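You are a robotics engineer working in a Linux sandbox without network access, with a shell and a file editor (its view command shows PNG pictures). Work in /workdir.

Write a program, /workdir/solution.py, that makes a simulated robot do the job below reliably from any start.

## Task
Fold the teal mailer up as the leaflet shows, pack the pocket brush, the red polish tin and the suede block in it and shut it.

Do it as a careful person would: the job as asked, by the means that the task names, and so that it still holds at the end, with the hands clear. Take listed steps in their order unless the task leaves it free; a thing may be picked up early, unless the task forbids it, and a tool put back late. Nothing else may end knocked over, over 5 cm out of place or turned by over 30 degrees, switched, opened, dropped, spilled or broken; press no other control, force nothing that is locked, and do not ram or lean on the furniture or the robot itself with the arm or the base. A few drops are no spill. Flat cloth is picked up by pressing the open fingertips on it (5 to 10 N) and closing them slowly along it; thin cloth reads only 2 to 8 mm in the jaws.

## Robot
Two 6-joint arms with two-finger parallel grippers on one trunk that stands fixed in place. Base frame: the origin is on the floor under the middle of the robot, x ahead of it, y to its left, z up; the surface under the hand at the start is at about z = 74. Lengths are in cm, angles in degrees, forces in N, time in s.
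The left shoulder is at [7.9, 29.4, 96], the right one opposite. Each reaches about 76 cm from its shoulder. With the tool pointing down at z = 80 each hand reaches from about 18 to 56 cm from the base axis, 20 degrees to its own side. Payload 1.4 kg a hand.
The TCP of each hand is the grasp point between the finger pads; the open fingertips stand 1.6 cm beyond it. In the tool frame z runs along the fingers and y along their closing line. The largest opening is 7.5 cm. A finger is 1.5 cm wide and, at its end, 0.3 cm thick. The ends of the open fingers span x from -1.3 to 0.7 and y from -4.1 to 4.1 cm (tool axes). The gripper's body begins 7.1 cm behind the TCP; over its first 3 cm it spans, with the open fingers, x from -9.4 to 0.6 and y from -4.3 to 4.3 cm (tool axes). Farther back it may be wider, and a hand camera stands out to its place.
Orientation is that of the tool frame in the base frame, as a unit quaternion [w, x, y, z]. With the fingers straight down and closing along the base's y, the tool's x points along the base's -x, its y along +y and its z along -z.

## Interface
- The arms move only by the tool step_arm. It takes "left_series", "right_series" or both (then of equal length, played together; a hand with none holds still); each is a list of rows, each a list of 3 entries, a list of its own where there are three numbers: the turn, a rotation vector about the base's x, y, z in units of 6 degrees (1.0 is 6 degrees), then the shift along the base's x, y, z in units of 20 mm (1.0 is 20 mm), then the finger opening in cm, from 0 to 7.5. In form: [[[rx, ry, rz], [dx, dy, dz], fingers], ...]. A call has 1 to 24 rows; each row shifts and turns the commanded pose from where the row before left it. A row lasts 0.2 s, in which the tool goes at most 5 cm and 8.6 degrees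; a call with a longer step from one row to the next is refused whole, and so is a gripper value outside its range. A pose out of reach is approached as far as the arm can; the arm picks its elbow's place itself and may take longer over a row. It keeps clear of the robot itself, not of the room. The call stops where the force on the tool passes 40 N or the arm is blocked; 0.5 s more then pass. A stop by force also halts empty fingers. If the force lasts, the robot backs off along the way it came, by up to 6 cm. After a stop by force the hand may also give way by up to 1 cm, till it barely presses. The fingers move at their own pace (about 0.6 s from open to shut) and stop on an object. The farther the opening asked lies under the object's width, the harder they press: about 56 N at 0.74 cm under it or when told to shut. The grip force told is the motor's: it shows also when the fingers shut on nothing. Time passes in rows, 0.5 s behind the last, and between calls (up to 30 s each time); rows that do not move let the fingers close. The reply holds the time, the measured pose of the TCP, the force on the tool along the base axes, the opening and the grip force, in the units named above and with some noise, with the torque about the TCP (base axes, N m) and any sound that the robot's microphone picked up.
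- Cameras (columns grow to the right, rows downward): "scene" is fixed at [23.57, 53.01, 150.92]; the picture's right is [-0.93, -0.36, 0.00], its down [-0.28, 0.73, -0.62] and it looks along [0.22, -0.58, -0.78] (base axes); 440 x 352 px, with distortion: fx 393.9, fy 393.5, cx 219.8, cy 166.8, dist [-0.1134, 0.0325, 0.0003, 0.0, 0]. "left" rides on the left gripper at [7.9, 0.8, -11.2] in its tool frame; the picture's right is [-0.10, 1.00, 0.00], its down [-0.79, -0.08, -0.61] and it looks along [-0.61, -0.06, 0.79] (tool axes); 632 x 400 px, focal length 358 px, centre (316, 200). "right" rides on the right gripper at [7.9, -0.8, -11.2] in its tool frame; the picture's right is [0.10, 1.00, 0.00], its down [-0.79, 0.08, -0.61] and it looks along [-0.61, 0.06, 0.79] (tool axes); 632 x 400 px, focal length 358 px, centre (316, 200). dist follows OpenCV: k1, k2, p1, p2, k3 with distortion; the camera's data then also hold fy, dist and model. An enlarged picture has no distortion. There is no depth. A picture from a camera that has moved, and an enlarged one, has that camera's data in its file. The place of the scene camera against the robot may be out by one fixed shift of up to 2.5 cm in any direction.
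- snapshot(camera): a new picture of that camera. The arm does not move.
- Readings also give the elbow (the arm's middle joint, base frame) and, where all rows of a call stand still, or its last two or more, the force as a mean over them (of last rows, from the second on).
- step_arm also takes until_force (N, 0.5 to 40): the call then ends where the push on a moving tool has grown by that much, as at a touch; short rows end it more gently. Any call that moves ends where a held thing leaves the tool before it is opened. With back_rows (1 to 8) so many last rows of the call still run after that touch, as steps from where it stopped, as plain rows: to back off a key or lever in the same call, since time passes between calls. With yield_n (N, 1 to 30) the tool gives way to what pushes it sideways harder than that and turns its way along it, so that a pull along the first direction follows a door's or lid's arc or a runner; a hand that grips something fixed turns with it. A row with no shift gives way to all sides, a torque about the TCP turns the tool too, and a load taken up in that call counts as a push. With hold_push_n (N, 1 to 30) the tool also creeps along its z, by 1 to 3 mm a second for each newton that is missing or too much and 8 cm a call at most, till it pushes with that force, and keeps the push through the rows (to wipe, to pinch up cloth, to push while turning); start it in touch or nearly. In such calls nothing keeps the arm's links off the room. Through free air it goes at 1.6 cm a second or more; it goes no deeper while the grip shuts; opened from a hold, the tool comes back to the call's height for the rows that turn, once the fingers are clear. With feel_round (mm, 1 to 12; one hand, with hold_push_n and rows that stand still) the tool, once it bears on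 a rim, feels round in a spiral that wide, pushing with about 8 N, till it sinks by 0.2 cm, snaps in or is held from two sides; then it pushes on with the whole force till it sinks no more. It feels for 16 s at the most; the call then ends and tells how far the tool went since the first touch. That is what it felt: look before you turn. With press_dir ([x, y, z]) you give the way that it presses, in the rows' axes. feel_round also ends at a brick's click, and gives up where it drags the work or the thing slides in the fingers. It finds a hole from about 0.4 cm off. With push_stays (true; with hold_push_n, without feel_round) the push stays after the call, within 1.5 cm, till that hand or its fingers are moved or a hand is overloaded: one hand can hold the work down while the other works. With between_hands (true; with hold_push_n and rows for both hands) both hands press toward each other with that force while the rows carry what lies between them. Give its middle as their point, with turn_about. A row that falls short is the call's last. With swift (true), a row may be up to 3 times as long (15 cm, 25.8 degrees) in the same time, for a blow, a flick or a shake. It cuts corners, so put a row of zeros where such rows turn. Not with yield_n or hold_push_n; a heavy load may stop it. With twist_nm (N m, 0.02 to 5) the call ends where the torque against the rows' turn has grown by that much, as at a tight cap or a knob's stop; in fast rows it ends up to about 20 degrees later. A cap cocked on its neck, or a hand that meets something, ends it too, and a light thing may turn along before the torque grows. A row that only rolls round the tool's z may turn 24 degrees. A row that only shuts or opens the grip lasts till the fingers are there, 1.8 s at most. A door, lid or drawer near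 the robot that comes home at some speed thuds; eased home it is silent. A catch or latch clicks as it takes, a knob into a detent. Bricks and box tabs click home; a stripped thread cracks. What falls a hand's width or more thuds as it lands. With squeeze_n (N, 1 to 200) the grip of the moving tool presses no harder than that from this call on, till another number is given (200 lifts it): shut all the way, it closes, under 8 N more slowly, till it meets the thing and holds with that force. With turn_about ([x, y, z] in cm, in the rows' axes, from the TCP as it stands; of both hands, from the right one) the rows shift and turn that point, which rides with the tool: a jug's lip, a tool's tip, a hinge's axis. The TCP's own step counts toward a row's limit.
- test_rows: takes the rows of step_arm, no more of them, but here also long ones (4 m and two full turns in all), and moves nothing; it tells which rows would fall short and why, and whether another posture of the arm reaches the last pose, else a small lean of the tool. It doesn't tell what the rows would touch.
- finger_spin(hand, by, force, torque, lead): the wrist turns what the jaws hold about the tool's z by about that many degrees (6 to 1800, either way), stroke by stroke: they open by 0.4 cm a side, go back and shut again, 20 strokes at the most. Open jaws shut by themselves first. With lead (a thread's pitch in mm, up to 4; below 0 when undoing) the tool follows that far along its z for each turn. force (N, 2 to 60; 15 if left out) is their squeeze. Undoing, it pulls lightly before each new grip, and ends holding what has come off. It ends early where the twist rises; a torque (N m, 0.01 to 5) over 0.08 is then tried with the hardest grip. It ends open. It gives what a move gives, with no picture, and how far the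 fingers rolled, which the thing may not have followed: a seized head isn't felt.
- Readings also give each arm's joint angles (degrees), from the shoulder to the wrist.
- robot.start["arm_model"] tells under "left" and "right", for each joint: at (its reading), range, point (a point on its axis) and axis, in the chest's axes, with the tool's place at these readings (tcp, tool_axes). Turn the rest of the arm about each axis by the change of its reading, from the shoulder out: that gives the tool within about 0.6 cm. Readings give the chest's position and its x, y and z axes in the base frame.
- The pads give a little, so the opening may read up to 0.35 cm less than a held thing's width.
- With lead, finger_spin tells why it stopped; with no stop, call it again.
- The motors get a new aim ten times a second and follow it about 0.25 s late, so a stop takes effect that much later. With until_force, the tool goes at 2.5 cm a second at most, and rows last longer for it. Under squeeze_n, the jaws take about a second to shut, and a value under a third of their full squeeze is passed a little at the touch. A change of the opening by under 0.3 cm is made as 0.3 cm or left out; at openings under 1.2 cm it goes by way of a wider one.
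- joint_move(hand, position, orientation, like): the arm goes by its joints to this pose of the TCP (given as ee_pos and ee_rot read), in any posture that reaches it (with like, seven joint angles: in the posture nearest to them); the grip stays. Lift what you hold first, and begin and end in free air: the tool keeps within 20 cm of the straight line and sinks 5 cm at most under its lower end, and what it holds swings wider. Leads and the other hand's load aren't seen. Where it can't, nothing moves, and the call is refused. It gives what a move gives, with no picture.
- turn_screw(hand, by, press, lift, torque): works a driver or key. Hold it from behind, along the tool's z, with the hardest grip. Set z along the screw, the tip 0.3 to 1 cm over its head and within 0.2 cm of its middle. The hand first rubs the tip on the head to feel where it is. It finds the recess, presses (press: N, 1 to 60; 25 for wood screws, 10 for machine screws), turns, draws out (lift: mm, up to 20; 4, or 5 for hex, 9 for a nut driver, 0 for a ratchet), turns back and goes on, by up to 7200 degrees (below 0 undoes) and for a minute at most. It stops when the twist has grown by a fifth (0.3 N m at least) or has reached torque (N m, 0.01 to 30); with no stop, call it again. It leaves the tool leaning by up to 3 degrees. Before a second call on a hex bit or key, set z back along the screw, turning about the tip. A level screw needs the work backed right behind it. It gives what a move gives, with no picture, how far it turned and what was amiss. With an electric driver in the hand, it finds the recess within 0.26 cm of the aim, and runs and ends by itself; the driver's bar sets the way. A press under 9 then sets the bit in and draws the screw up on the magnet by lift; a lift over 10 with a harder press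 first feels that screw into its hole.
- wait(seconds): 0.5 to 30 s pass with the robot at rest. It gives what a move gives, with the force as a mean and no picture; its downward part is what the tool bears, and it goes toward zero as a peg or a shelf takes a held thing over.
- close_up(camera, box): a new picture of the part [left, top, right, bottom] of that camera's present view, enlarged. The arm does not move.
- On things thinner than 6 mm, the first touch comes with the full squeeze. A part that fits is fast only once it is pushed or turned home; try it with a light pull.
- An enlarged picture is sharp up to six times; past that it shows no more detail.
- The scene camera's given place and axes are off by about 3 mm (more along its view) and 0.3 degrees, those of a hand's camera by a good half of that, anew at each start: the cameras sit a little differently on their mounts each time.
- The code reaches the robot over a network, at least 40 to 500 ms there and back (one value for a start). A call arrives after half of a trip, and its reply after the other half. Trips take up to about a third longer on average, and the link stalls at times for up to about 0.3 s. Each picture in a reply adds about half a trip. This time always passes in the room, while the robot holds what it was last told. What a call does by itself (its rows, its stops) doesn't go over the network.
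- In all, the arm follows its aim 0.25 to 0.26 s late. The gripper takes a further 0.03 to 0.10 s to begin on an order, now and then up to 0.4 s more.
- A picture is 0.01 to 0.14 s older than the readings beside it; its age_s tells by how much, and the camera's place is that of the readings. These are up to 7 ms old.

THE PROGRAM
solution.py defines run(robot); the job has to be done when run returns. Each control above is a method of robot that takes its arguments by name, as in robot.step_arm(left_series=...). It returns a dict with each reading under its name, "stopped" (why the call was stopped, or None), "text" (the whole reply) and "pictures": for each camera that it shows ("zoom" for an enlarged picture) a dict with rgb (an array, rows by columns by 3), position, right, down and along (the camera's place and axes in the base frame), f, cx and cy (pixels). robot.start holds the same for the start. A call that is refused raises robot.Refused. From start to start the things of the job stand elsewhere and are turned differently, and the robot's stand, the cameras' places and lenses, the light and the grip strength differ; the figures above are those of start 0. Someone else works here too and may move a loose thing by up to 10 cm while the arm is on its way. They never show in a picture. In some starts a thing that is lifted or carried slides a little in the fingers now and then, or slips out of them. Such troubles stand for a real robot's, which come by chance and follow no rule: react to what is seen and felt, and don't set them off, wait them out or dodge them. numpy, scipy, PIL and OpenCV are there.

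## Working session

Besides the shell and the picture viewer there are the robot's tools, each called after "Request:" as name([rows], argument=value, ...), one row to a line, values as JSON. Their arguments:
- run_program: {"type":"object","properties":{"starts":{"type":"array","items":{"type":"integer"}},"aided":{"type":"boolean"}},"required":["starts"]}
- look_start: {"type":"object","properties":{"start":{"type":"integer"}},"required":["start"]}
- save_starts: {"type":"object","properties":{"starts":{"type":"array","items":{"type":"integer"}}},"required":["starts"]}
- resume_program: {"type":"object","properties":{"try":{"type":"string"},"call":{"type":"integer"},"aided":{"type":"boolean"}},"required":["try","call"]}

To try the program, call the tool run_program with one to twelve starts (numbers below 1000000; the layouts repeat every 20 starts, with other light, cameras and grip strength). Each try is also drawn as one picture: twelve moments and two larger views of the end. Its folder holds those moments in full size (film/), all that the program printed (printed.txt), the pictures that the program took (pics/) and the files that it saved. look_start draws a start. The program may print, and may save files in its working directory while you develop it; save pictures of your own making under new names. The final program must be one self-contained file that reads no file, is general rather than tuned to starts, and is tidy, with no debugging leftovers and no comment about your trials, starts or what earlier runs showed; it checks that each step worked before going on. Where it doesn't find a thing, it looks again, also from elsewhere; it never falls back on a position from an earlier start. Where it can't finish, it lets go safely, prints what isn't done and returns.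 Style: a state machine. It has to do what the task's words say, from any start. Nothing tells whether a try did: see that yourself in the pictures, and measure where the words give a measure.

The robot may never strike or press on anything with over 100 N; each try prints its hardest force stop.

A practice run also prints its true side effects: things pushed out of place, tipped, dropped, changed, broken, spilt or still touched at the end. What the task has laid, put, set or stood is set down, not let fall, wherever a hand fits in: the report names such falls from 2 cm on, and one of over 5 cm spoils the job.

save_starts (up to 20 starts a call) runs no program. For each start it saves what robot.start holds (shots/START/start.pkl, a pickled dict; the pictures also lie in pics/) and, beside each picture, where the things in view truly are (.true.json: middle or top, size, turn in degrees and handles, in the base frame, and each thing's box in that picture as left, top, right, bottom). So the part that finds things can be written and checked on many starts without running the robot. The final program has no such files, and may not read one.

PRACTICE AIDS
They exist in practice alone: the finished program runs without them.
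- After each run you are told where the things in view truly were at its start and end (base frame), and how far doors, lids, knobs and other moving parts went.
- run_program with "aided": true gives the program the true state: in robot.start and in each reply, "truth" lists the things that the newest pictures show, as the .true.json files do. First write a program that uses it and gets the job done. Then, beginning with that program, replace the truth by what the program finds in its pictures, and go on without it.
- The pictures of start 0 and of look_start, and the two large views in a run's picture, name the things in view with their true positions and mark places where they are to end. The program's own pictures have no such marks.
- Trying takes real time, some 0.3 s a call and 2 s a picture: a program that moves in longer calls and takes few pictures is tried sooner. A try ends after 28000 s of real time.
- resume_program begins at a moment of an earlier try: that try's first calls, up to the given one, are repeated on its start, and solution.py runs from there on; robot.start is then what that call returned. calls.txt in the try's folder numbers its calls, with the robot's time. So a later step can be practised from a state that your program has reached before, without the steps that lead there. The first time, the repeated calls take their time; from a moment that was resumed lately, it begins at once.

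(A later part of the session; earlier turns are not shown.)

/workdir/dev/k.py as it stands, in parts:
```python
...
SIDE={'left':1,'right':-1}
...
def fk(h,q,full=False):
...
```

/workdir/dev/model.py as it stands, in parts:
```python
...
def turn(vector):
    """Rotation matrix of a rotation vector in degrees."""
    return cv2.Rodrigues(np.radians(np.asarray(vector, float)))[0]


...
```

View /workdir/view/a.png

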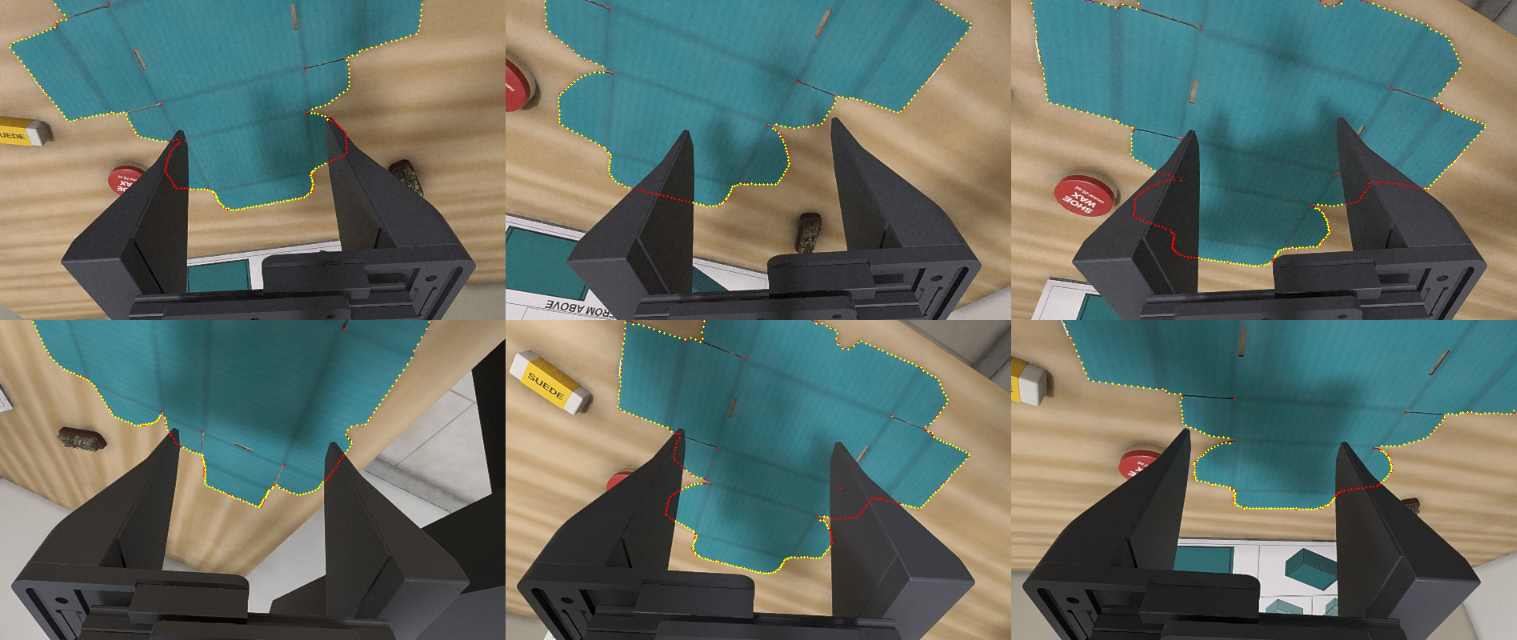

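```bash
cd /workdir && ls -la . dev runs && cat dev/k.py && cat dev/base1.py
```

```text
.:
total 44
drwxr-xr-x  8 agent agent 4096 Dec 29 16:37 .
drwxr-xr-x 22 root  root  4096 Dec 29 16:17 ..
drwxr-xr-x  2 agent agent 4096 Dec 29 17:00 dev
drwxr-xr-x  2 agent agent 4096 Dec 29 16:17 pics
drwxr-xr-x 15 agent agent 4096 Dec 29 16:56 runs
drwxr-xr-x 22 agent agent 4096 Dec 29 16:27 shots
-rw-r--r--  1 agent agent 8147 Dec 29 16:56 solution.py
drwxr-xr-x  3 agent agent 4096 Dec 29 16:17 start0
drwxr-xr-x  2 agent agent 4096 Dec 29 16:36 view

dev:
total 228
drwxr-xr-x 2 agent agent   4096 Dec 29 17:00 .
drwxr-xr-x 8 agent agent   4096 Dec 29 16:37 ..
-rw-r--r-- 1 agent agent   1537 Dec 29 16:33 base0.py
-rw-r--r-- 1 agent agent   4754 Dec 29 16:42 base1.py
-rw-r--r-- 1 agent agent   1844 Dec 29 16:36 blank.py
-rw-r--r-- 1 agent agent   3513 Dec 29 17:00 cal1.py
-rw-r--r-- 1 agent agent 143605 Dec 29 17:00 calfit.pkl
-rw-r--r-- 1 agent agent   1014 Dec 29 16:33 e1.py
-rw-r--r-- 1 agent agent   1485 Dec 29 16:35 e2.py
-rw-r--r-- 1 agent agent   1388 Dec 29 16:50 e3.py
-rw-r--r-- 1 agent agent   1497 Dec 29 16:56 e4.py
-rw-r--r-- 1 agent agent    627 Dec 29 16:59 fric.py
-rw-r--r-- 1 agent agent   1896 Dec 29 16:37 k.py
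-rw-r--r-- 1 agent agent   2309 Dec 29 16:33 kin.py
-rw-r--r-- 1 agent agent    769 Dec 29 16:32 kin0.py
-rw-r--r-- 1 agent agent   3415 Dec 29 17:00 model.py
-rw-r--r-- 1 agent agent    607 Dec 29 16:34 mont.py
-rw-r--r-- 1 agent agent    583 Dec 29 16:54 reach.py
-rw-r--r-- 1 agent agent   1379 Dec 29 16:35 shape.py
-rw-r--r-- 1 agent agent    737 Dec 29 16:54 top.py
-rwxr-xr-x 1 agent agent    235 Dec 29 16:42 v.sh

runs:
total 60
drwxr-xr-x 15 agent agent 4096 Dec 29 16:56 .
drwxr-xr-x  8 agent agent 4096 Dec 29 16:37 ..
drwxr-xr-x  4 agent agent 4096 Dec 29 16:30 002_start8
drwxr-xr-x  4 agent agent 4096 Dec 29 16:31 003_start3
drwxr-xr-x  4 agent agent 4096 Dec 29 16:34 004_start14
drwxr-xr-x  4 agent agent 4096 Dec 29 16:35 005_start8
drwxr-xr-x  4 agent agent 4096 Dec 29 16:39 006_start14
drwxr-xr-x  4 agent agent 4096 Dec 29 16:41 007_start9
drwxr-xr-x  4 agent agent 4096 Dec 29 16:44 008_start9
drwxr-xr-x  4 agent agent 4096 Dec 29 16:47 009_start9
drwxr-xr-x  4 agent agent 4096 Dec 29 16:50 010_start9
drwxr-xr-x  4 agent agent 4096 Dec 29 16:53 011_start9
drwxr-xr-x  4 agent agent 4096 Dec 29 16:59 012_start0
drwxr-xr-x  4 agent agent 4096 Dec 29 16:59 012_start14
drwxr-xr-x  4 agent agent 4096 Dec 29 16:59 012_start9
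import numpy as np
from scipy.spatial.transform import Rotation as Rot
def rx(a): c,s=np.cos(np.radians(a)),np.sin(np.radians(a)); return np.array([[1,0,0],[0,c,-s],[0,s,c]])
def ry(a): c,s=np.cos(np.radians(a)),np.sin(np.radians(a)); return np.array([[c,0,s],[0,1,0],[-s,0,c]])
def rz(a): c,s=np.cos(np.radians(a)),np.sin(np.radians(a)); return np.array([[c,-s,0],[s,c,0],[0,0,1]])
SIDE={'left':1,'right':-1}
T0=np.array([[0,0,1],[0,1,0],[-1,0,0.]])
LO=np.array([-148,-88,2,-88,2,-118.]);HI=np.array([173,118,175,88,178,118.])
def fk(h,q,full=False):
    s=SIDE[h]
    R1=rz(-s*q[0]); b=np.array([6,30*s,96.]); p2=b+R1@[2,0,0]
    R2=R1@ry(q[1]); p3=p2+R2@[0,0,26.4]
    R3=R2@ry(q[2]-90); p4=p3+R3@[24.5,0,6]
    R4=R3@ry(q[3]); w=p4+R4@[7.4,0,0]
    R5=R4@rz(s*(q[4]-90)); R6=R5@rx(-s*q[5]); R=R6@T0
    p=w+R@[4.4,0,16.64]
    if full: return p,R,dict(b=b,p2=p2,p3=p3,p4=p4,w=w,R1=R1,R2=R2,R3=R3,R4=R4,R5=R5,R6=R6)
    return p,R
def ik(h,p,R):
    s=SIDE[h]
    w=np.asarray(p)-R@[4.4,0,16.64]-[6,30*s,96]
    az=np.degrees(np.arctan2(w[1],w[0]))
    M=rz(-az)@R@T0.T
    q5=np.degrees(np.arcsin(np.clip(M[1,0],-1,1))); phi=np.degrees(np.arctan2(-M[2,0],M[0,0]))
    if phi<-90: phi+=360
    N=(ry(phi)@rz(q5)).T@M; q6=np.degrees(np.arctan2(N[2,1],N[1,1]))
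    r=np.hypot(w[0],w[1])-2-7.4*np.cos(np.radians(phi)); z=w[2]+7.4*np.sin(np.radians(phi))
    L1,L2=26.4,np.hypot(24.5,6); d=np.hypot(r,z)
    c=(d*d-L1*L1-L2*L2)/(2*L1*L2)
    if abs(c)>1: return None
    e=np.arccos(c)
    q2=np.degrees(np.arctan2(r,z)-np.arctan2(L2*np.sin(e),L1+L2*np.cos(e)))
    q3=np.degrees(e)+np.degrees(np.arctan2(6,24.5))
    return np.array([-s*az,q2,q3,phi-q2-(q3-90),90+s*q5,-s*q6])
def margin(h,p,R):
    q=ik(h,p,R)
    if q is None: return -99
    return min((q-LO).min(),(HI-q).min())
def quat(q): return Rot.from_quat([q[1],q[2],q[3],q[0]]).as_matrix()
DOWN=np.array([[-1,0,0],[0,1,0],[0,0,-1.]])
import time, pickle
np.set_printoptions(precision=1,suppress=True,linewidth=170)
LOG=open('log.txt','w')
def log(*a): print(*a,file=LOG); LOG.flush()
def proj(c,P):
    d=np.atleast_2d(P)-c['position']; z=d@c['along']; x=d@c['right']/z; y=d@c['down']/z
    if 'dist' in c and c['dist'] is not None:
        r=x*x+y*y; k=1+c['dist'][0]*r+c['dist'][1]*r*r; x,y=x*k,y*k
    return np.c_[c['cx']+c['f']*x,c['cy']+c.get('fy',c['f'])*y]
TIP=np.array([0,0,1.6])
def tool(z,x):
    z=np.array(z,float);z/=np.linalg.norm(z);x=np.array(x,float);x-=z*(x@z);x/=np.linalg.norm(x)
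    return np.c_[x,np.cross(z,x),z]
def short(n): return ''.join(w[0] for w in n[12:].split()).upper()
class Arms:
    """poses are of the fingertip middle, in the mailer frame (o,M)"""
    def __init__(s,robot,o=None,yaw=None):
        s.robot=robot; s.r=robot.start; s.T={}; s.upd()
        s.sc=robot.start.get('pictures',{}).get('scene') or robot.snapshot(camera='scene')['pictures']['scene']
        if o is None:
            if 'teal mailer' not in s.T: s.r=robot.snapshot(camera='scene'); s.upd()
            m=s.T['teal mailer']; o=m['centre'][:2]; yaw=m['yaw']+90
        s.o=np.r_[o,74.]; s.M=rz(yaw)
        s.cmd={h:s.pose(h) for h in SIDE}
        s.gap={h:min(7.5,max(0,s.r[h+'_finger_gap'])) for h in SIDE}
    def upd(s,r=None):
        for t in (r or s.r).get('truth',[]): s.T[t['name']]=t
        s.now={t['name'] for t in (r or s.r).get('truth',[])}
    def pose(s,h):
        R=quat(s.r[h+'_ee_rot']); p=s.r[h+'_ee_pos']+R@TIP
        return s.M.T@(p-s.o),s.M.T@R
    def world(s,t): R=s.M@t[1]; return s.o+s.M@t[0]-R@TIP,R
    def path(s,step=2.0,ang=7.0,hold=0,**kw):
        P={h:kw.pop(h) for h in list(kw) if h in SIDE}; rows={h:[] for h in P}; marks=[]
        cur=dict(s.cmd)
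        for k in range(max(len(v) for v in P.values())):
            tg={}
            for h,v in P.items():
                t=v[min(k,len(v)-1)]
                if len(t)>2 and t[2] is not None: s.gap[h]=t[2]
                tg[h]=(cur[h][0] if t[0] is None else np.array(t[0],float),cur[h][1] if len(t)<2 or t[1] is None else t[1])
                if margin(h,*s.world(tg[h]))<2: log('LIMIT',h,tg[h][0],ik(h,*s.world(tg[h])))
            dv={h:(Rot.from_matrix(t[1]@cur[h][1].T).as_rotvec(degrees=True),t[0]-cur[h][0]) for h,t in tg.items()}
            n=max(1,int(np.ceil(max(max(np.linalg.norm(a)/ang,np.linalg.norm(b)/step) for a,b in dv.values())-1e-6)))
            for i in range(n):
                for h,(a,b) in dv.items():
                    nx=(cur[h][0]+b/n,Rot.from_rotvec(a/n,degrees=True).as_matrix()@cur[h][1])
                    rows[h].append([list(s.M@a/n/6),list((s.world(nx)[0]-s.world(cur[h])[0])/2),s.gap[h]]); cur[h]=nx
        for h in P: rows[h]+=[[[0,0,0],[0,0,0],s.gap[h]]]*hold
        for i in range(0,len(rows[h]),24):
            s.r=s.robot.step_arm(**{h+'_series':v[i:i+24] for h,v in rows.items()},**kw); s.upd()
            if 'sound' in s.r['text'] or 'click' in s.r['text'] or 'heard' in s.r['text']: log('SOUND',[l for l in s.r['text'].split('\n') if not l.startswith(('left','right','chest','time'))])
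            if s.r['stopped']:
                log('STOP',s.r['stopped']); cur.update({h:s.pose(h) for h in P}); break
        s.cmd=cur
        return s.r
    def go(s,**kw):
        return s.path(**{k:([v] if k in SIDE else v) for k,v in kw.items()})
    def state(s):
        m=s.T.get('teal mailer'); o=''
        if m: o='M %s y%.0f t%s '%(s.M.T@(m['centre']-s.o),m['yaw']+90,m['tilt'])
        return o+' '.join('%s=%.0f'%(short(n),t['now']) for n,t in sorted(s.T.items()) if 'now' in t and n in s.now and abs(t['now'])>.6)
    def show(s,tag,*hs):
        o=str(tag)
        for h in hs:
            p,R=s.pose(h)
            o+=' |%s p%s e%s F%s g%.1f'%(h[0],p,p-s.cmd[h][0],s.r[h+'_contact_force']@s.M,s.r[h+'_finger_gap'])
        log(o.replace('  ',' '),'|',s.state())
    def zoom(s,p=(0,0,2),w=16):
        P=s.o+s.M@p; u=proj(s.sc,P)[0]; w=max(37,w*s.sc['f']/np.linalg.norm(P-s.sc['position']))
        u=np.clip(u,[w,w*.8],[440-w,352-w*.8])
        r=s.robot.close_up(camera='scene',box=[int(u[0]-w),int(u[1]-w*.8),int(u[0]+w),int(u[1]+w*.8)]); s.upd(r)
    def snap(s,c): r=s.robot.snapshot(camera=c); s.upd(r); return r['pictures'][c]
def sd(a): return np.sin(np.radians(a))
def cd(a): return np.cos(np.radians(a))
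def hz(A,h,off=(0,0,0),w=70):
    c=A.robot.start['pictures'][h] if h in A.robot.start.get('pictures',{}) else None
    s=SIDE[h]; r=np.array([-.1*s,1,0]);d=np.array([-.79,-.08*s,-.61]);al=np.array([-.61,-.06*s,.79])
    v=TIP+off-[7.9,.8*s,-11.2]; u=np.array([316+358*(v@r)/(v@al),200+358*(v@d)/(v@al)])
    A.upd(A.robot.close_up(camera=h,box=[int(u[0]-w),int(u[1]-w*.63),int(u[0]+w),int(u[1]+w*.63)]))
```

```bash
cd /workdir && cat dev/model.py && cat dev/cal1.py && cat dev/e3.py && cat dev/e4.py && cat dev/v.sh
```

```text
import cv2
TABLE = 74.0
CARD = 0.16


def mirrored(points):
    return points + [(a, -b) for a, b in points[::-1]]


def build_panels():
    """name -> (parent, point on the hinge, hinge axis, outline), all on the flat blank."""
    notch = [(-10.01 + 1.05 * np.cos(t), 1.05 * np.sin(t)) for t in np.radians([15, 45, 70, 90])]
    corner = [(22.0 + 2.1 * np.sin(t), 4.72 + 2.1 * np.cos(t)) for t in np.radians([0, 22, 45, 68, 90])]
    ear = [(5.1, 7.84), (5.1, 11.85), (5.5, 12.22), (8.3, 12.22), (9.75, 9.75), (9.85, 7.84)]
    wing = [(10.25, 7.25), (10.3, 7.8), (10.55, 8.5), (11.37, 9.6), (12.68, 10.69), (14.15, 11.62),
            (17.45, 11.62), (18.95, 7.25)]
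    panels = {
        'base': (None, None, None, mirrored([(-4.85, 8.08), (4.85, 8.08)])),
        'front': ('base', (-4.85, 0), (0, 1), mirrored(notch + [(-10.01, 7.84), (-4.85, 7.84)])),
        'back': ('base', (4.85, 0), (0, -1), mirrored([(4.85, 7.84), (10.04, 7.84)])),
        'lid': ('back', (10.04, 0), (0, -1), mirrored([(10.04, 7.25), (19.43, 7.25)])),
        'tuck': ('lid', (19.43, 0), (0, -1), mirrored([(19.43, 6.82)] + corner)),
    }
    for side, s in SIDE.items():
        for name, parent, b, outline in (
                ('outer', 'base', 8.08, [(-4.9, 8.08), (-4.9, 13.28), (4.9, 13.28), (4.9, 8.08)]),
                ('top', side + ' outer', 13.28, [(-4.62, 13.28), (-4.6, 13.77), (4.6, 13.77), (4.62, 13.28)]),
                ('inner', side + ' top', 13.77, [(-4.6, 13.77), (-4.32, 18.76), (4.32, 18.76), (4.6, 13.77)]),
                ('front ear', 'front', 7.84, [(-a, b) for a, b in ear]),
                ('back ear', 'back', 7.84, ear),
                ('wing', 'lid', 7.25, wing)):
            panels[f'{side} {name}'] = (parent, (0, s * b), (s, 0), [(a, s * b) for a, b in outline])
    return panels


PANELS = build_panels()
CREASES = [name for name in PANELS if name != 'base']


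def turn(vector):
    """Rotation matrix of a rotation vector in degrees."""
    return cv2.Rodrigues(np.radians(np.asarray(vector, float)))[0]


def panel_frames(folds):
    """name -> (R, t) that carry a point of the flat blank to its folded place in the mailer's frame."""
    frames = {'base': (np.eye(3), np.array([0, 0, CARD / 2]))}
    for name in CREASES:
        parent, pivot, axis, _ = PANELS[name]
        R, t = frames[parent]
        pivot = np.array([*pivot, 0.0])
        own = turn(np.array([*axis, 0.0]) * folds.get(name, 0.0))
        frames[name] = (R @ own, t + R @ (pivot - own @ pivot))
    return frames


def edge_samples(spacing=0.45):
    """Points along every panel's outline: (panel index, place, outward direction) on the flat blank."""
    index, place, outward = [], [], []
    for i, (_, _, _, outline) in enumerate(PANELS.values()):
        poly = np.array(outline, float)
        following = np.roll(poly, -1, axis=0)
        sense = np.sign(np.sum(poly[:, 0] * following[:, 1] - poly[:, 1] * following[:, 0]))
        for p, q in zip(poly, following):
            length = np.linalg.norm(q - p)
            count = int(round(length / spacing))
            for k in range(count):
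                index.append(i)
                place.append([*(p + (q - p) * (k + 0.5) / count), 0])
                outward.append([sense * (q - p)[1] / length, -sense * (q - p)[0] / length, 0])
    return np.array(index), np.array(place), np.array(outward)


EDGE_PANEL, EDGE_PLACE, EDGE_OUT = edge_samples()
import sys,pickle
exec(open('dev/k.py').read()); exec(open('dev/model.py').read())
from scipy.ndimage import map_coordinates
np.set_printoptions(precision=2,suppress=True,linewidth=150)
def fitcam(c,o,yaw,dbg=None):
    """true camera pose from flat blank at (o,yaw)"""
    rgb=cv2.GaussianBlur(c['rgb'].astype(np.float32),(0,0),.7); r,g,b=rgb.transpose(2,0,1)
    teal=(g-r)/(g+r+12); lin=g-r; wood=(r-b)/(r+b+12)
    M=rz(yaw); P=(EDGE_PLACE+[0,0,CARD])@M.T+[*o,TABLE]; O=EDGE_OUT@M.T
    # outline only
    polys=[np.array(v[3],np.float32) for v in PANELS.values()]
    keep=np.array([all(cv2.pointPolygonTest(pl,tuple((p+.3*n)[:2].astype(float)),False)<0 for pl in polys) for p,n in zip(EDGE_PLACE,EDGE_OUT)])
    P,O=P[keep],O[keep]; Tn=np.cross([0,0,1],O)
    C0=np.c_[c['right'],c['down'],c['along']]; p0=c['position']; piv=p0+C0@[0,-1.5,15]
    def cam(x): R=turn(x[3:]); return piv+R@(p0-piv)+x[:3],R@C0
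    def pr(x,P):
        p,C=cam(x); d=(P-p)@C; return d[:,:2]/np.maximum(d[:,2:],1e-3)*c['f']+[c['cx']-.5,c['cy']-.5]
    x=np.zeros(6); H,W=teal.shape
    for L,sc in ((40,12),(30,6),(20,3),(10,1.5),(5,.7),(4,.5),(3,.4)):
        u=pr(x,P); t=pr(x,P+.05*Tn)-u; n=np.c_[t[:,1],-t[:,0]]; n/=np.linalg.norm(n,axis=1,keepdims=True)+1e-9
        n*=np.sign(((pr(x,P+.05*O)-u)*n).sum(1))[:,None]
        S=np.arange(-L-4,L+4.1,.5); X=u[:,None]+S[None,:,None]*n[:,None]
        sm=lambda im: map_coordinates(im,[X[...,1],X[...,0]],order=1,cval=np.nan)
        T,Li,Wd=sm(teal),sm(lin),sm(wood)
        gr=Li[:,7:-9]-Li[:,9:-7]; ok=(T[:,2:-14]>.13)&(Wd[:,16:]>.12)&(T[:,14:-2]<.08)
        sc_=np.where(ok,gr,-1)/(1+(S[8:-8]/L)**2); k=np.nan_to_num(sc_,nan=-1).argmax(1); i=np.arange(len(k)); good=(sc_[i,k]>1)&(k>0)&(k<gr.shape[1]-1)
        k=np.clip(k,1,gr.shape[1]-2); a,b_,d=gr[i,k-1],gr[i,k],gr[i,k+1]
        off=S[8:-8][k]+.5*np.clip(.5*(a-d)/(a-2*b_+d-1e-9),-1,1); good&=np.isfinite(off)
        Pg,ng,tg=P[good],n[good],(u+off[:,None]*n)[good]
        if good.sum()<20: return None
        for it in range(6):
            f=lambda x:((pr(x,Pg)-tg)*ng).sum(1)
            e=f(x); J=np.array([(f(x+1e-3*v)-e)/1e-3 for v in np.eye(6)]).T
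            w=1/(1+(e/sc)**2)/sc**2/4; Pm=np.diag(1/np.array([1,1,1,4,4,4.])**2)
            Hs=J.T@(J*w[:,None])+Pm
            x=x-np.linalg.solve(Hs,J.T@(w*e)+Pm@x)
    if dbg is not None:
        im=c['rgb'].copy()
        for q in pr(x,P): cv2.circle(im,tuple(np.int32(np.clip(q,-999,999)+.5)),1,(255,0,0),-1)
        for q in tg: cv2.circle(im,tuple(np.int32(q+.5)),1,(255,255,0),-1)
        dbg.append(im)
    return x,cam(x),Hs,(np.abs(e)<1).sum(),np.median(np.abs(e))
if __name__=='__main__':
  out={}
  for s in (0,9,14):
    T,D=pickle.load(open(f'runs/012_start{s}/cal.pkl','rb'))
    m=T['teal mailer']; d=np.array(T['teal mailer left inner wall']['handles'][0])-T['teal mailer right inner wall']['handles'][0]; yaw=np.degrees(np.arctan2(-d[0],d[1]))
    dbg=[]; out[s]=[]
    for h,c,r,p in D:
        if p is None: continue
        f=fitcam(p,m['centre'][:2],yaw,dbg)
        if f is None: print('none'); continue
        q=ik(h,r[h+'_ee_pos'],quat(r[h+'_ee_rot']))
        if s==0 and len(out[s])%3==0: print(s,h[0],q.round(0),f[0],f[3],round(f[4],2),np.sqrt(np.diag(np.linalg.inv(f[2]))))
        out[s].append((h,q,ik(h,*c),{k:v for k,v in p.items() if k!='rgb'},f))
    if s==0: cv2.imwrite('view/a.png',cv2.resize(np.vstack([np.hstack(dbg[i:i+3]) for i in (0,30)]),None,fx=.8,fy=.8)[...,::-1])
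  pickle.dump(out,open('dev/calfit.pkl','wb'))
def run(robot):
    A=Arms(robot)
    RL=tool([0,-.5,-1],[-1,0,0])
    A.go(left=([-2,4,6],RL,0),right=([0,-22,12],DOWN,2)); A.go(left=([-2,4,-3.2],),step=1); A.show('hold','left')
    tilt,g=45,2
    R=tool([0,sd(tilt),-cd(tilt)],[-1,0,0])
    off=R[:,1]*g/2
    e=-18.76
    A.go(right=(np.array([-2.2,e-1.2,3])+off,R,g)); A.go(right=(np.array([-2.2,e-1.2,-1])+off,),step=.7)
    z=A.pose('right')[0][2]-off[2]-.15
    A.go(right=(np.array([-2.2,e-1.2,z])+off,))
    A.go(right=(np.array([-2.2,e+1.5,z])+off,),step=.3)
    A.go(right=(np.array([-2.2,e+1.5+5.5*.4,z+5.5])+off,),step=.2); A.show('lift','right')
    A.go(right=(np.array([-2.2,-13,5.6])+off,),step=.4); A.show('fold','right')
    A.go(right=(np.array([-2.2,-22,5])+off,),step=.7); A.show('free')
    R=tool([0,sd(62),-cd(62)],[-1,0,0])
    def arc(t,r=3.4): return np.array([-2.2,-13.4-r*cd(t)-.3*sd(t),.4+r*sd(t)-.3*cd(t)])
    A.go(right=([-2.2,-21,1.0],R,0))
    A.go(right=(arc(12),),step=.5); A.show('in','right')
    last=12
    for t in (60,90,120,140,160,180):
        A.path(right=[(arc(u),) for u in list(range(last,t,12))+[t]],step=.5); A.show(('fold',t),'right')
        last=int(A.T['teal mailer right inner wall']['now']*.4)
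        last=max(last-10,12)
        A.path(right=[(arc(u),) for u in list(range(t,last,-12))+[last]],step=.8); A.show('back')
    A.r=robot.wait(seconds=20); A.upd(); A.show('wait')
def run(robot):
    A=Arms(robot); rng=np.random.default_rng(1); D=[]
    park={h:(A.M.T@([30,45*s,100]-A.o),A.M.T@DOWN) for h,s in SIDE.items()}
    for h,s in SIDE.items():
        A.go(**park,step=4)
        n=0
        while n<22:
            z=rz(rng.uniform(-100,10)*s)@ry(-rng.uniform(-5,50))@[0,0,-1]
            R=tool(z,rz(rng.uniform(-110,50)*s)@[-1,0,0])
            c=np.array([rng.uniform(-3,10),rng.uniform(-8,8),0]); hgt=rng.uniform(7,16)
            view=R@[-.35,0,.94]
            if view[2]>-.55: continue
            p=c-view*hgt/-view[2]
            P,W=A.world((p,R))
            if margin(h,P,W)<10 or (P+W@[9,0,-12])[0]<21 or (P+W@[9,0,-12])[2]<80 or (P+W@[-4.4,0,-17])[0]<23 or (P+W@[-4.4,0,-17])[0]>55 or P[0]>52: continue
            q0=ik(h,*A.world(A.cmd[h])); q1=ik(h,P,W); wp=[]
            for t in np.linspace(0,1,7)[1:]:
                a,b=fk(h,q0+(q1-q0)*t); wp.append((A.M.T@(a+b@TIP-A.o),A.M.T@b))
            if min(w[0][2] for w in wp)<6: continue
            A.path(**{h:wp},step=3.5,hold=1); n+=1
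            D.append((h,A.world(A.cmd[h]),{k:v for k,v in A.r.items() if k!='text'},A.snap(h)))
            for k in range(3):
                A.go(**{h:(A.cmd[h][0]+rng.uniform(-1,1,3)*.8,Rot.from_rotvec(rng.uniform(-2,2,3),degrees=True).as_matrix()@A.cmd[h][1])},step=.5)
                D.append((h,A.world(A.cmd[h]),{k:v for k,v in A.r.items() if k!='text'},None))
        A.go(**{h:(A.cmd[h][0]+[0,0,8],)})
    pickle.dump((A.T,D),open('cal.pkl','wb'))
#!/bin/bash
# v.sh cols scale : log + montage of last run
cd /workdir; R=$(ls -d runs/* | tail -1); cat $R/log.txt; grep -A12 Traceback $R/printed.txt; python3 dev/mont.py view/a.png ${1:-3} ${2:-1} $(ls $R/pics/*.png | grep -v /000_)
```

View /workdir/start0/pics/000_scene.png

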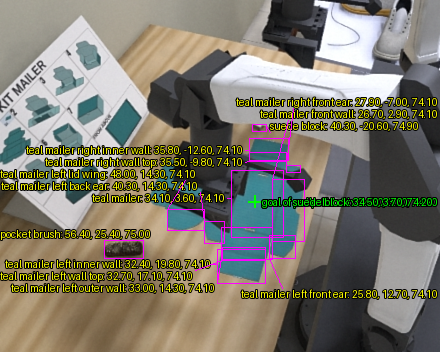

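```bash
cd /workdir && cat > dev/cal2.py <<'EOF'
import sys,pickle
exec(open('dev/k.py').read()); exec(open('dev/model.py').read())
from scipy.optimize import least_squares
np.set_printoptions(precision=2,suppress=True,linewidth=170)
D=pickle.load(open('dev/calfit.pkl','rb'))
def axes(h,q):
    p,R,f=fk(h,q,True); s=SIDE[h]
    A=[np.array([0,0,-s]),f['R1'][:,1],f['R2'][:,1],f['R3'][:,1],s*f['R4'][:,2],-s*f['R5'][:,0]]
    P=[f['b'],f['p2'],f['p3'],f['p4'],f['w'],f['w']]
    return p,R,f,np.array(A,float),np.array(P)
def grav(h,q):
    p,R,f,A,P=axes(h,q)
    ms=[(1,1.2,(f['p2']+f['p3'])/2),(2,1.0,(f['p3']+f['p4'])/2),(3,.4,(f['p4']+f['w'])/2),(5,1.0,f['w']+R@[.5,0,6])]
    t=np.zeros(6)
    for last,m,c in ms:
        for j in range(last+1): t[j]+=A[j]@np.cross(c-P[j],[0,0,-9.81*m])/100
    return t
if __name__=='__main__':
  for mode in ('off','off+mount','off+mount+base','off+mount+flex','off+mount+flex+gain','off+mount+flex+lash'):
    print(mode)
    for s in D:
      for h in SIDE:
        d=[e for e in D[s] if e[0]==h and e[4][3]>60]
        G=[grav(h,e[1]) for e in d]
        def res(x,raw=False):
            out=[]
            for (hh,q,qc,c,f),g in zip(d,G):
                p,R=fk(h,q); C=np.c_[c['right'],c['down'],c['along']]
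                cp=R.T@(c['position']-p); cR=R.T@C
                dq=x[:6].copy()
                if 'flex' in mode: dq+=x[18:24]*g
                if 'gain' in mode: dq+=x[24:30]*(q-[0,30,90,50,90,0])/50
                if 'lash' in mode: dq+=x[24:30]*np.tanh(g/.1)
                p,R=fk(h,q+dq)
                if 'mount' in mode: cp=cp+x[6:9]; cR=turn(x[9:12])@cR
                P,Cc=p+R@cp,R@cR
                if 'base' in mode: B=turn(x[15:18]); P=B@(P-[6,30*SIDE[h],96])+[6,30*SIDE[h],96]+x[12:15]; Cc=B@Cc
                tp,tC=f[1]
                e=np.r_[(P+Cc@[0,-1.5,15])-(tp+tC@[0,-1.5,15]),Rot.from_matrix(Cc@tC.T).as_rotvec(degrees=True)]
                out.append(e if raw else e/[.1,.1,.1,.25,.25,.25])
            if raw: return np.array(out)
            return np.r_[np.ravel(out),x/np.r_[[3]*6,[.2]*3,[.3]*3,[.5]*3,[1]*3,[1]*6,[1]*6]]
        r=least_squares(res,np.zeros(30),loss='soft_l1')
        e=res(r.x,True)
        print(s,h[0],len(d),'rms',e.std(0),'off',r.x[:6], 'mnt %s'%r.x[6:12] if mode=='off+mount+flex' else '', 'flex %s'%r.x[19:24] if 'flex' in mode else '', 'x %s'%r.x[24:30] if mode.endswith(('gain','lash')) else '')
EOF
time python3 dev/cal2.py
```

```text
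off
0 l 22 rms [0.09 0.22 0.09 0.18 0.11 0.17] off [ 1.1  -0.69  0.91 -0.69  2.7   2.63]   
0 r 22 rms [0.25 0.32 0.15 0.18 0.23 0.19] off [-0.79  1.97 -1.65  1.69  0.4  -1.43]   
9 l 22 rms [0.22 0.32 0.22 0.41 0.41 0.17] off [ 3.02 -1.91  3.07 -5.01  4.53 -1.74]   
9 r 22 rms [0.21 0.38 0.29 0.29 0.3  0.17] off [-1.19  2.83 -3.27  3.82  0.84  1.94]   
14 l 22 rms [0.08 0.13 0.09 0.18 0.17 0.13] off [ 0.38 -1.22  1.79 -1.69  0.49  1.69]   
14 r 22 rms [0.16 0.25 0.15 0.24 0.2  0.16] off [-0.9   2.12 -2.29  2.92  0.22 -0.24]   
off+mount
0 l 22 rms [0.07 0.08 0.07 0.16 0.09 0.17] off [ 0.99 -0.22  0.53 -0.78  2.73  2.52]   
0 r 22 rms [0.11 0.22 0.13 0.15 0.2  0.2 ] off [-0.95  1.32 -0.97  1.8   0.57 -1.57]   
9 l 22 rms [0.18 0.32 0.22 0.39 0.37 0.17] off [ 2.88 -1.7   2.66 -4.68  4.62 -1.85]   
9 r 22 rms [0.21 0.32 0.23 0.2  0.25 0.18] off [-0.92  1.99 -3.22  4.73  0.86  2.18]   
14 l 22 rms [0.05 0.09 0.07 0.13 0.11 0.13] off [ 0.25 -0.86  1.35 -1.46  0.5   1.54]   
14 r 22 rms [0.13 0.23 0.16 0.2  0.17 0.16] off [-0.81  1.87 -1.99  2.94  0.26 -0.19]   
off+mount+base
0 l 22 rms [0.07 0.08 0.03 0.12 0.06 0.15] off [ 0.5   0.15  0.49 -0.86  2.24  2.16]   
0 r 22 rms [0.09 0.1  0.04 0.12 0.12 0.16] off [-0.04  0.39  0.86  1.36 -0.02 -0.66]   
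9 l 22 rms [0.11 0.17 0.13 0.28 0.2  0.17] off [ 1.28  0.29 -0.14 -3.55  3.89 -3.12]   
9 r 22 rms [0.13 0.11 0.09 0.14 0.17 0.19] off [-0.    0.22  0.26  3.58  0.68  3.05]   
14 l 22 rms [0.06 0.09 0.04 0.11 0.1  0.12] off [ 0.01 -0.43  0.78 -1.38  0.27  1.36]   
14 r 22 rms [0.08 0.08 0.04 0.09 0.12 0.15] off [ 0.09 -0.23  0.51  2.42  0.15  0.71]   
off+mount+flex
0 l 22 rms [0.07 0.08 0.06 0.15 0.07 0.17] off [ 0.99 -0.86  0.12 -0.65  2.69  2.52] mnt [ 0.25 -0.04 -0.07  0.07  0.05  0.01] flex [0.06 0.08 0.39 0.69 0.  ] 
0 r 22 rms [0.1  0.17 0.06 0.24 0.11 0.21] off [-0.96  1.94 -3.26  1.94  0.52 -1.59] mnt [-0.46  0.05  0.34 -0.04 -0.21 -0.03] flex [-0.08  0.46  0.45 -1.14  0.06] 
9 l 22 rms [0.12 0.27 0.16 0.56 0.32 0.18] off [ 2.88 -3.27  3.99 -4.53  4.45 -1.83] mnt [ 0.13 -0.15  0.16  0.06 -0.18  0.07] flex [ 0.12 -0.18 -1.08  0.87  0.26] 
9 r 22 rms [0.15 0.29 0.12 0.27 0.27 0.17] off [-0.98  4.04 -3.58  4.5   0.84  2.09] mnt [-0.27 -0.01  0.44  0.03 -0.24  0.02] flex [-0.19  0.04  0.12 -1.22  0.01] 
14 l 22 rms [0.05 0.08 0.03 0.11 0.09 0.14] off [ 0.27 -1.92  1.16 -1.3   0.5   1.55] mnt [ 0.19  0.01  0.11  0.17 -0.13 -0.02] flex [0.1  0.03 0.52 0.76 0.2 ] 
14 r 22 rms [0.11 0.21 0.04 0.27 0.13 0.16] off [-0.81  3.48 -2.84  2.84  0.2  -0.2 ] mnt [-0.18 -0.1  -0.02  0.11 -0.09  0.04] flex [-0.16  0.16  0.07 -0.22 -0.08] 
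off+mount+flex+gain
0 l 22 rms [0.06 0.08 0.05 0.16 0.06 0.16] off [ 1.31 -0.54 -0.03 -0.71  2.68  2.53]  flex [0.03 0.13 0.14 0.21 0.02] x [-0.42  0.07 -0.08 -0.17 -0.53  0.02]
0 r 22 rms [0.07 0.13 0.06 0.21 0.13 0.24] off [-0.18  2.18 -3.42  1.65  0.45 -1.58]  flex [-0.06  0.5   0.33 -0.19 -0.23] x [-0.89 -0.28 -0.09  0.03  0.25 -0.02]
9 l 22 rms [0.1  0.22 0.18 0.55 0.29 0.15] off [ 3.01 -0.64  4.59 -4.9   4.4  -1.86]  flex [-0.17 -0.27 -1.62  0.13  0.05] x [-0.19  0.13 -1.37 -1.27 -0.53 -0.09]
9 r 22 rms [0.12 0.18 0.14 0.21 0.27 0.26] off [-0.1   3.44 -5.49  4.33  0.76  2.17]  flex [-0.06  0.39  0.54 -0.05 -0.26] x [-1.59  0.06  1.06  1.19  0.06 -0.11]
14 l 22 rms [0.05 0.08 0.03 0.1  0.08 0.12] off [ 0.48 -1.11  1.04 -1.39  0.51  1.58]  flex [0.01 0.07 0.35 0.38 0.14] x [-0.3   0.29 -0.2  -0.21 -0.44 -0.02]
14 r 22 rms [0.11 0.11 0.06 0.2  0.14 0.21] off [ 0.22  1.89 -3.02  2.97  0.12 -0.16]  flex [ 0.05  0.18 -0.2   0.22 -0.12] x [-1.29 -0.45  0.74  0.41 -0.31  0.06]
off+mount+flex+lash
0 l 22 rms [0.07 0.08 0.05 0.16 0.06 0.17] off [ 0.99 -0.82  0.19 -0.63  2.67  2.51]  flex [0.06 0.06 0.2  0.11 0.  ] x [ 0.   -0.09  0.02  0.08  0.13  0.03]
0 r 22 rms [0.09 0.17 0.07 0.24 0.11 0.21] off [-0.97  1.81 -2.73  1.96  0.51 -1.6 ]  flex [-0.08  0.39  0.22 -1.07  0.02] x [ 0.    0.17 -0.23  0.11 -0.02  0.24]
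9 l 22 rms [0.12 0.27 0.16 0.57 0.31 0.16] off [ 2.88 -2.96  3.52 -4.44  4.44 -1.79]  flex [ 0.12 -0.15 -0.93  0.54  0.05] x [-0.   -0.24  0.26 -0.12  0.08  0.55]
9 r 22 rms [0.14 0.29 0.12 0.28 0.27 0.18] off [-0.97  3.84 -2.91  4.44  0.82  2.1 ]  flex [-0.19 -0.06 -0.52 -0.38  0.01] x [ 0.    0.27 -0.24  0.33 -0.21  0.14]
14 l 22 rms [0.05 0.08 0.03 0.1  0.07 0.13] off [ 0.27 -1.82  1.07 -1.27  0.49  1.57]  flex [ 0.1   0.02  0.54 -0.    0.05] x [ 0.   -0.18  0.11  0.02  0.15  0.54]
14 r 22 rms [0.1  0.21 0.05 0.28 0.16 0.16] off [-0.81  3.23 -2.44  2.71  0.21 -0.21]  flex [-0.16  0.12 -0.14 -0.27 -0.02] x [ 0.    0.25 -0.22  0.23  0.   -0.23]
real	0m53.857s
user	0m53.769s
sys	0m0.111s
```

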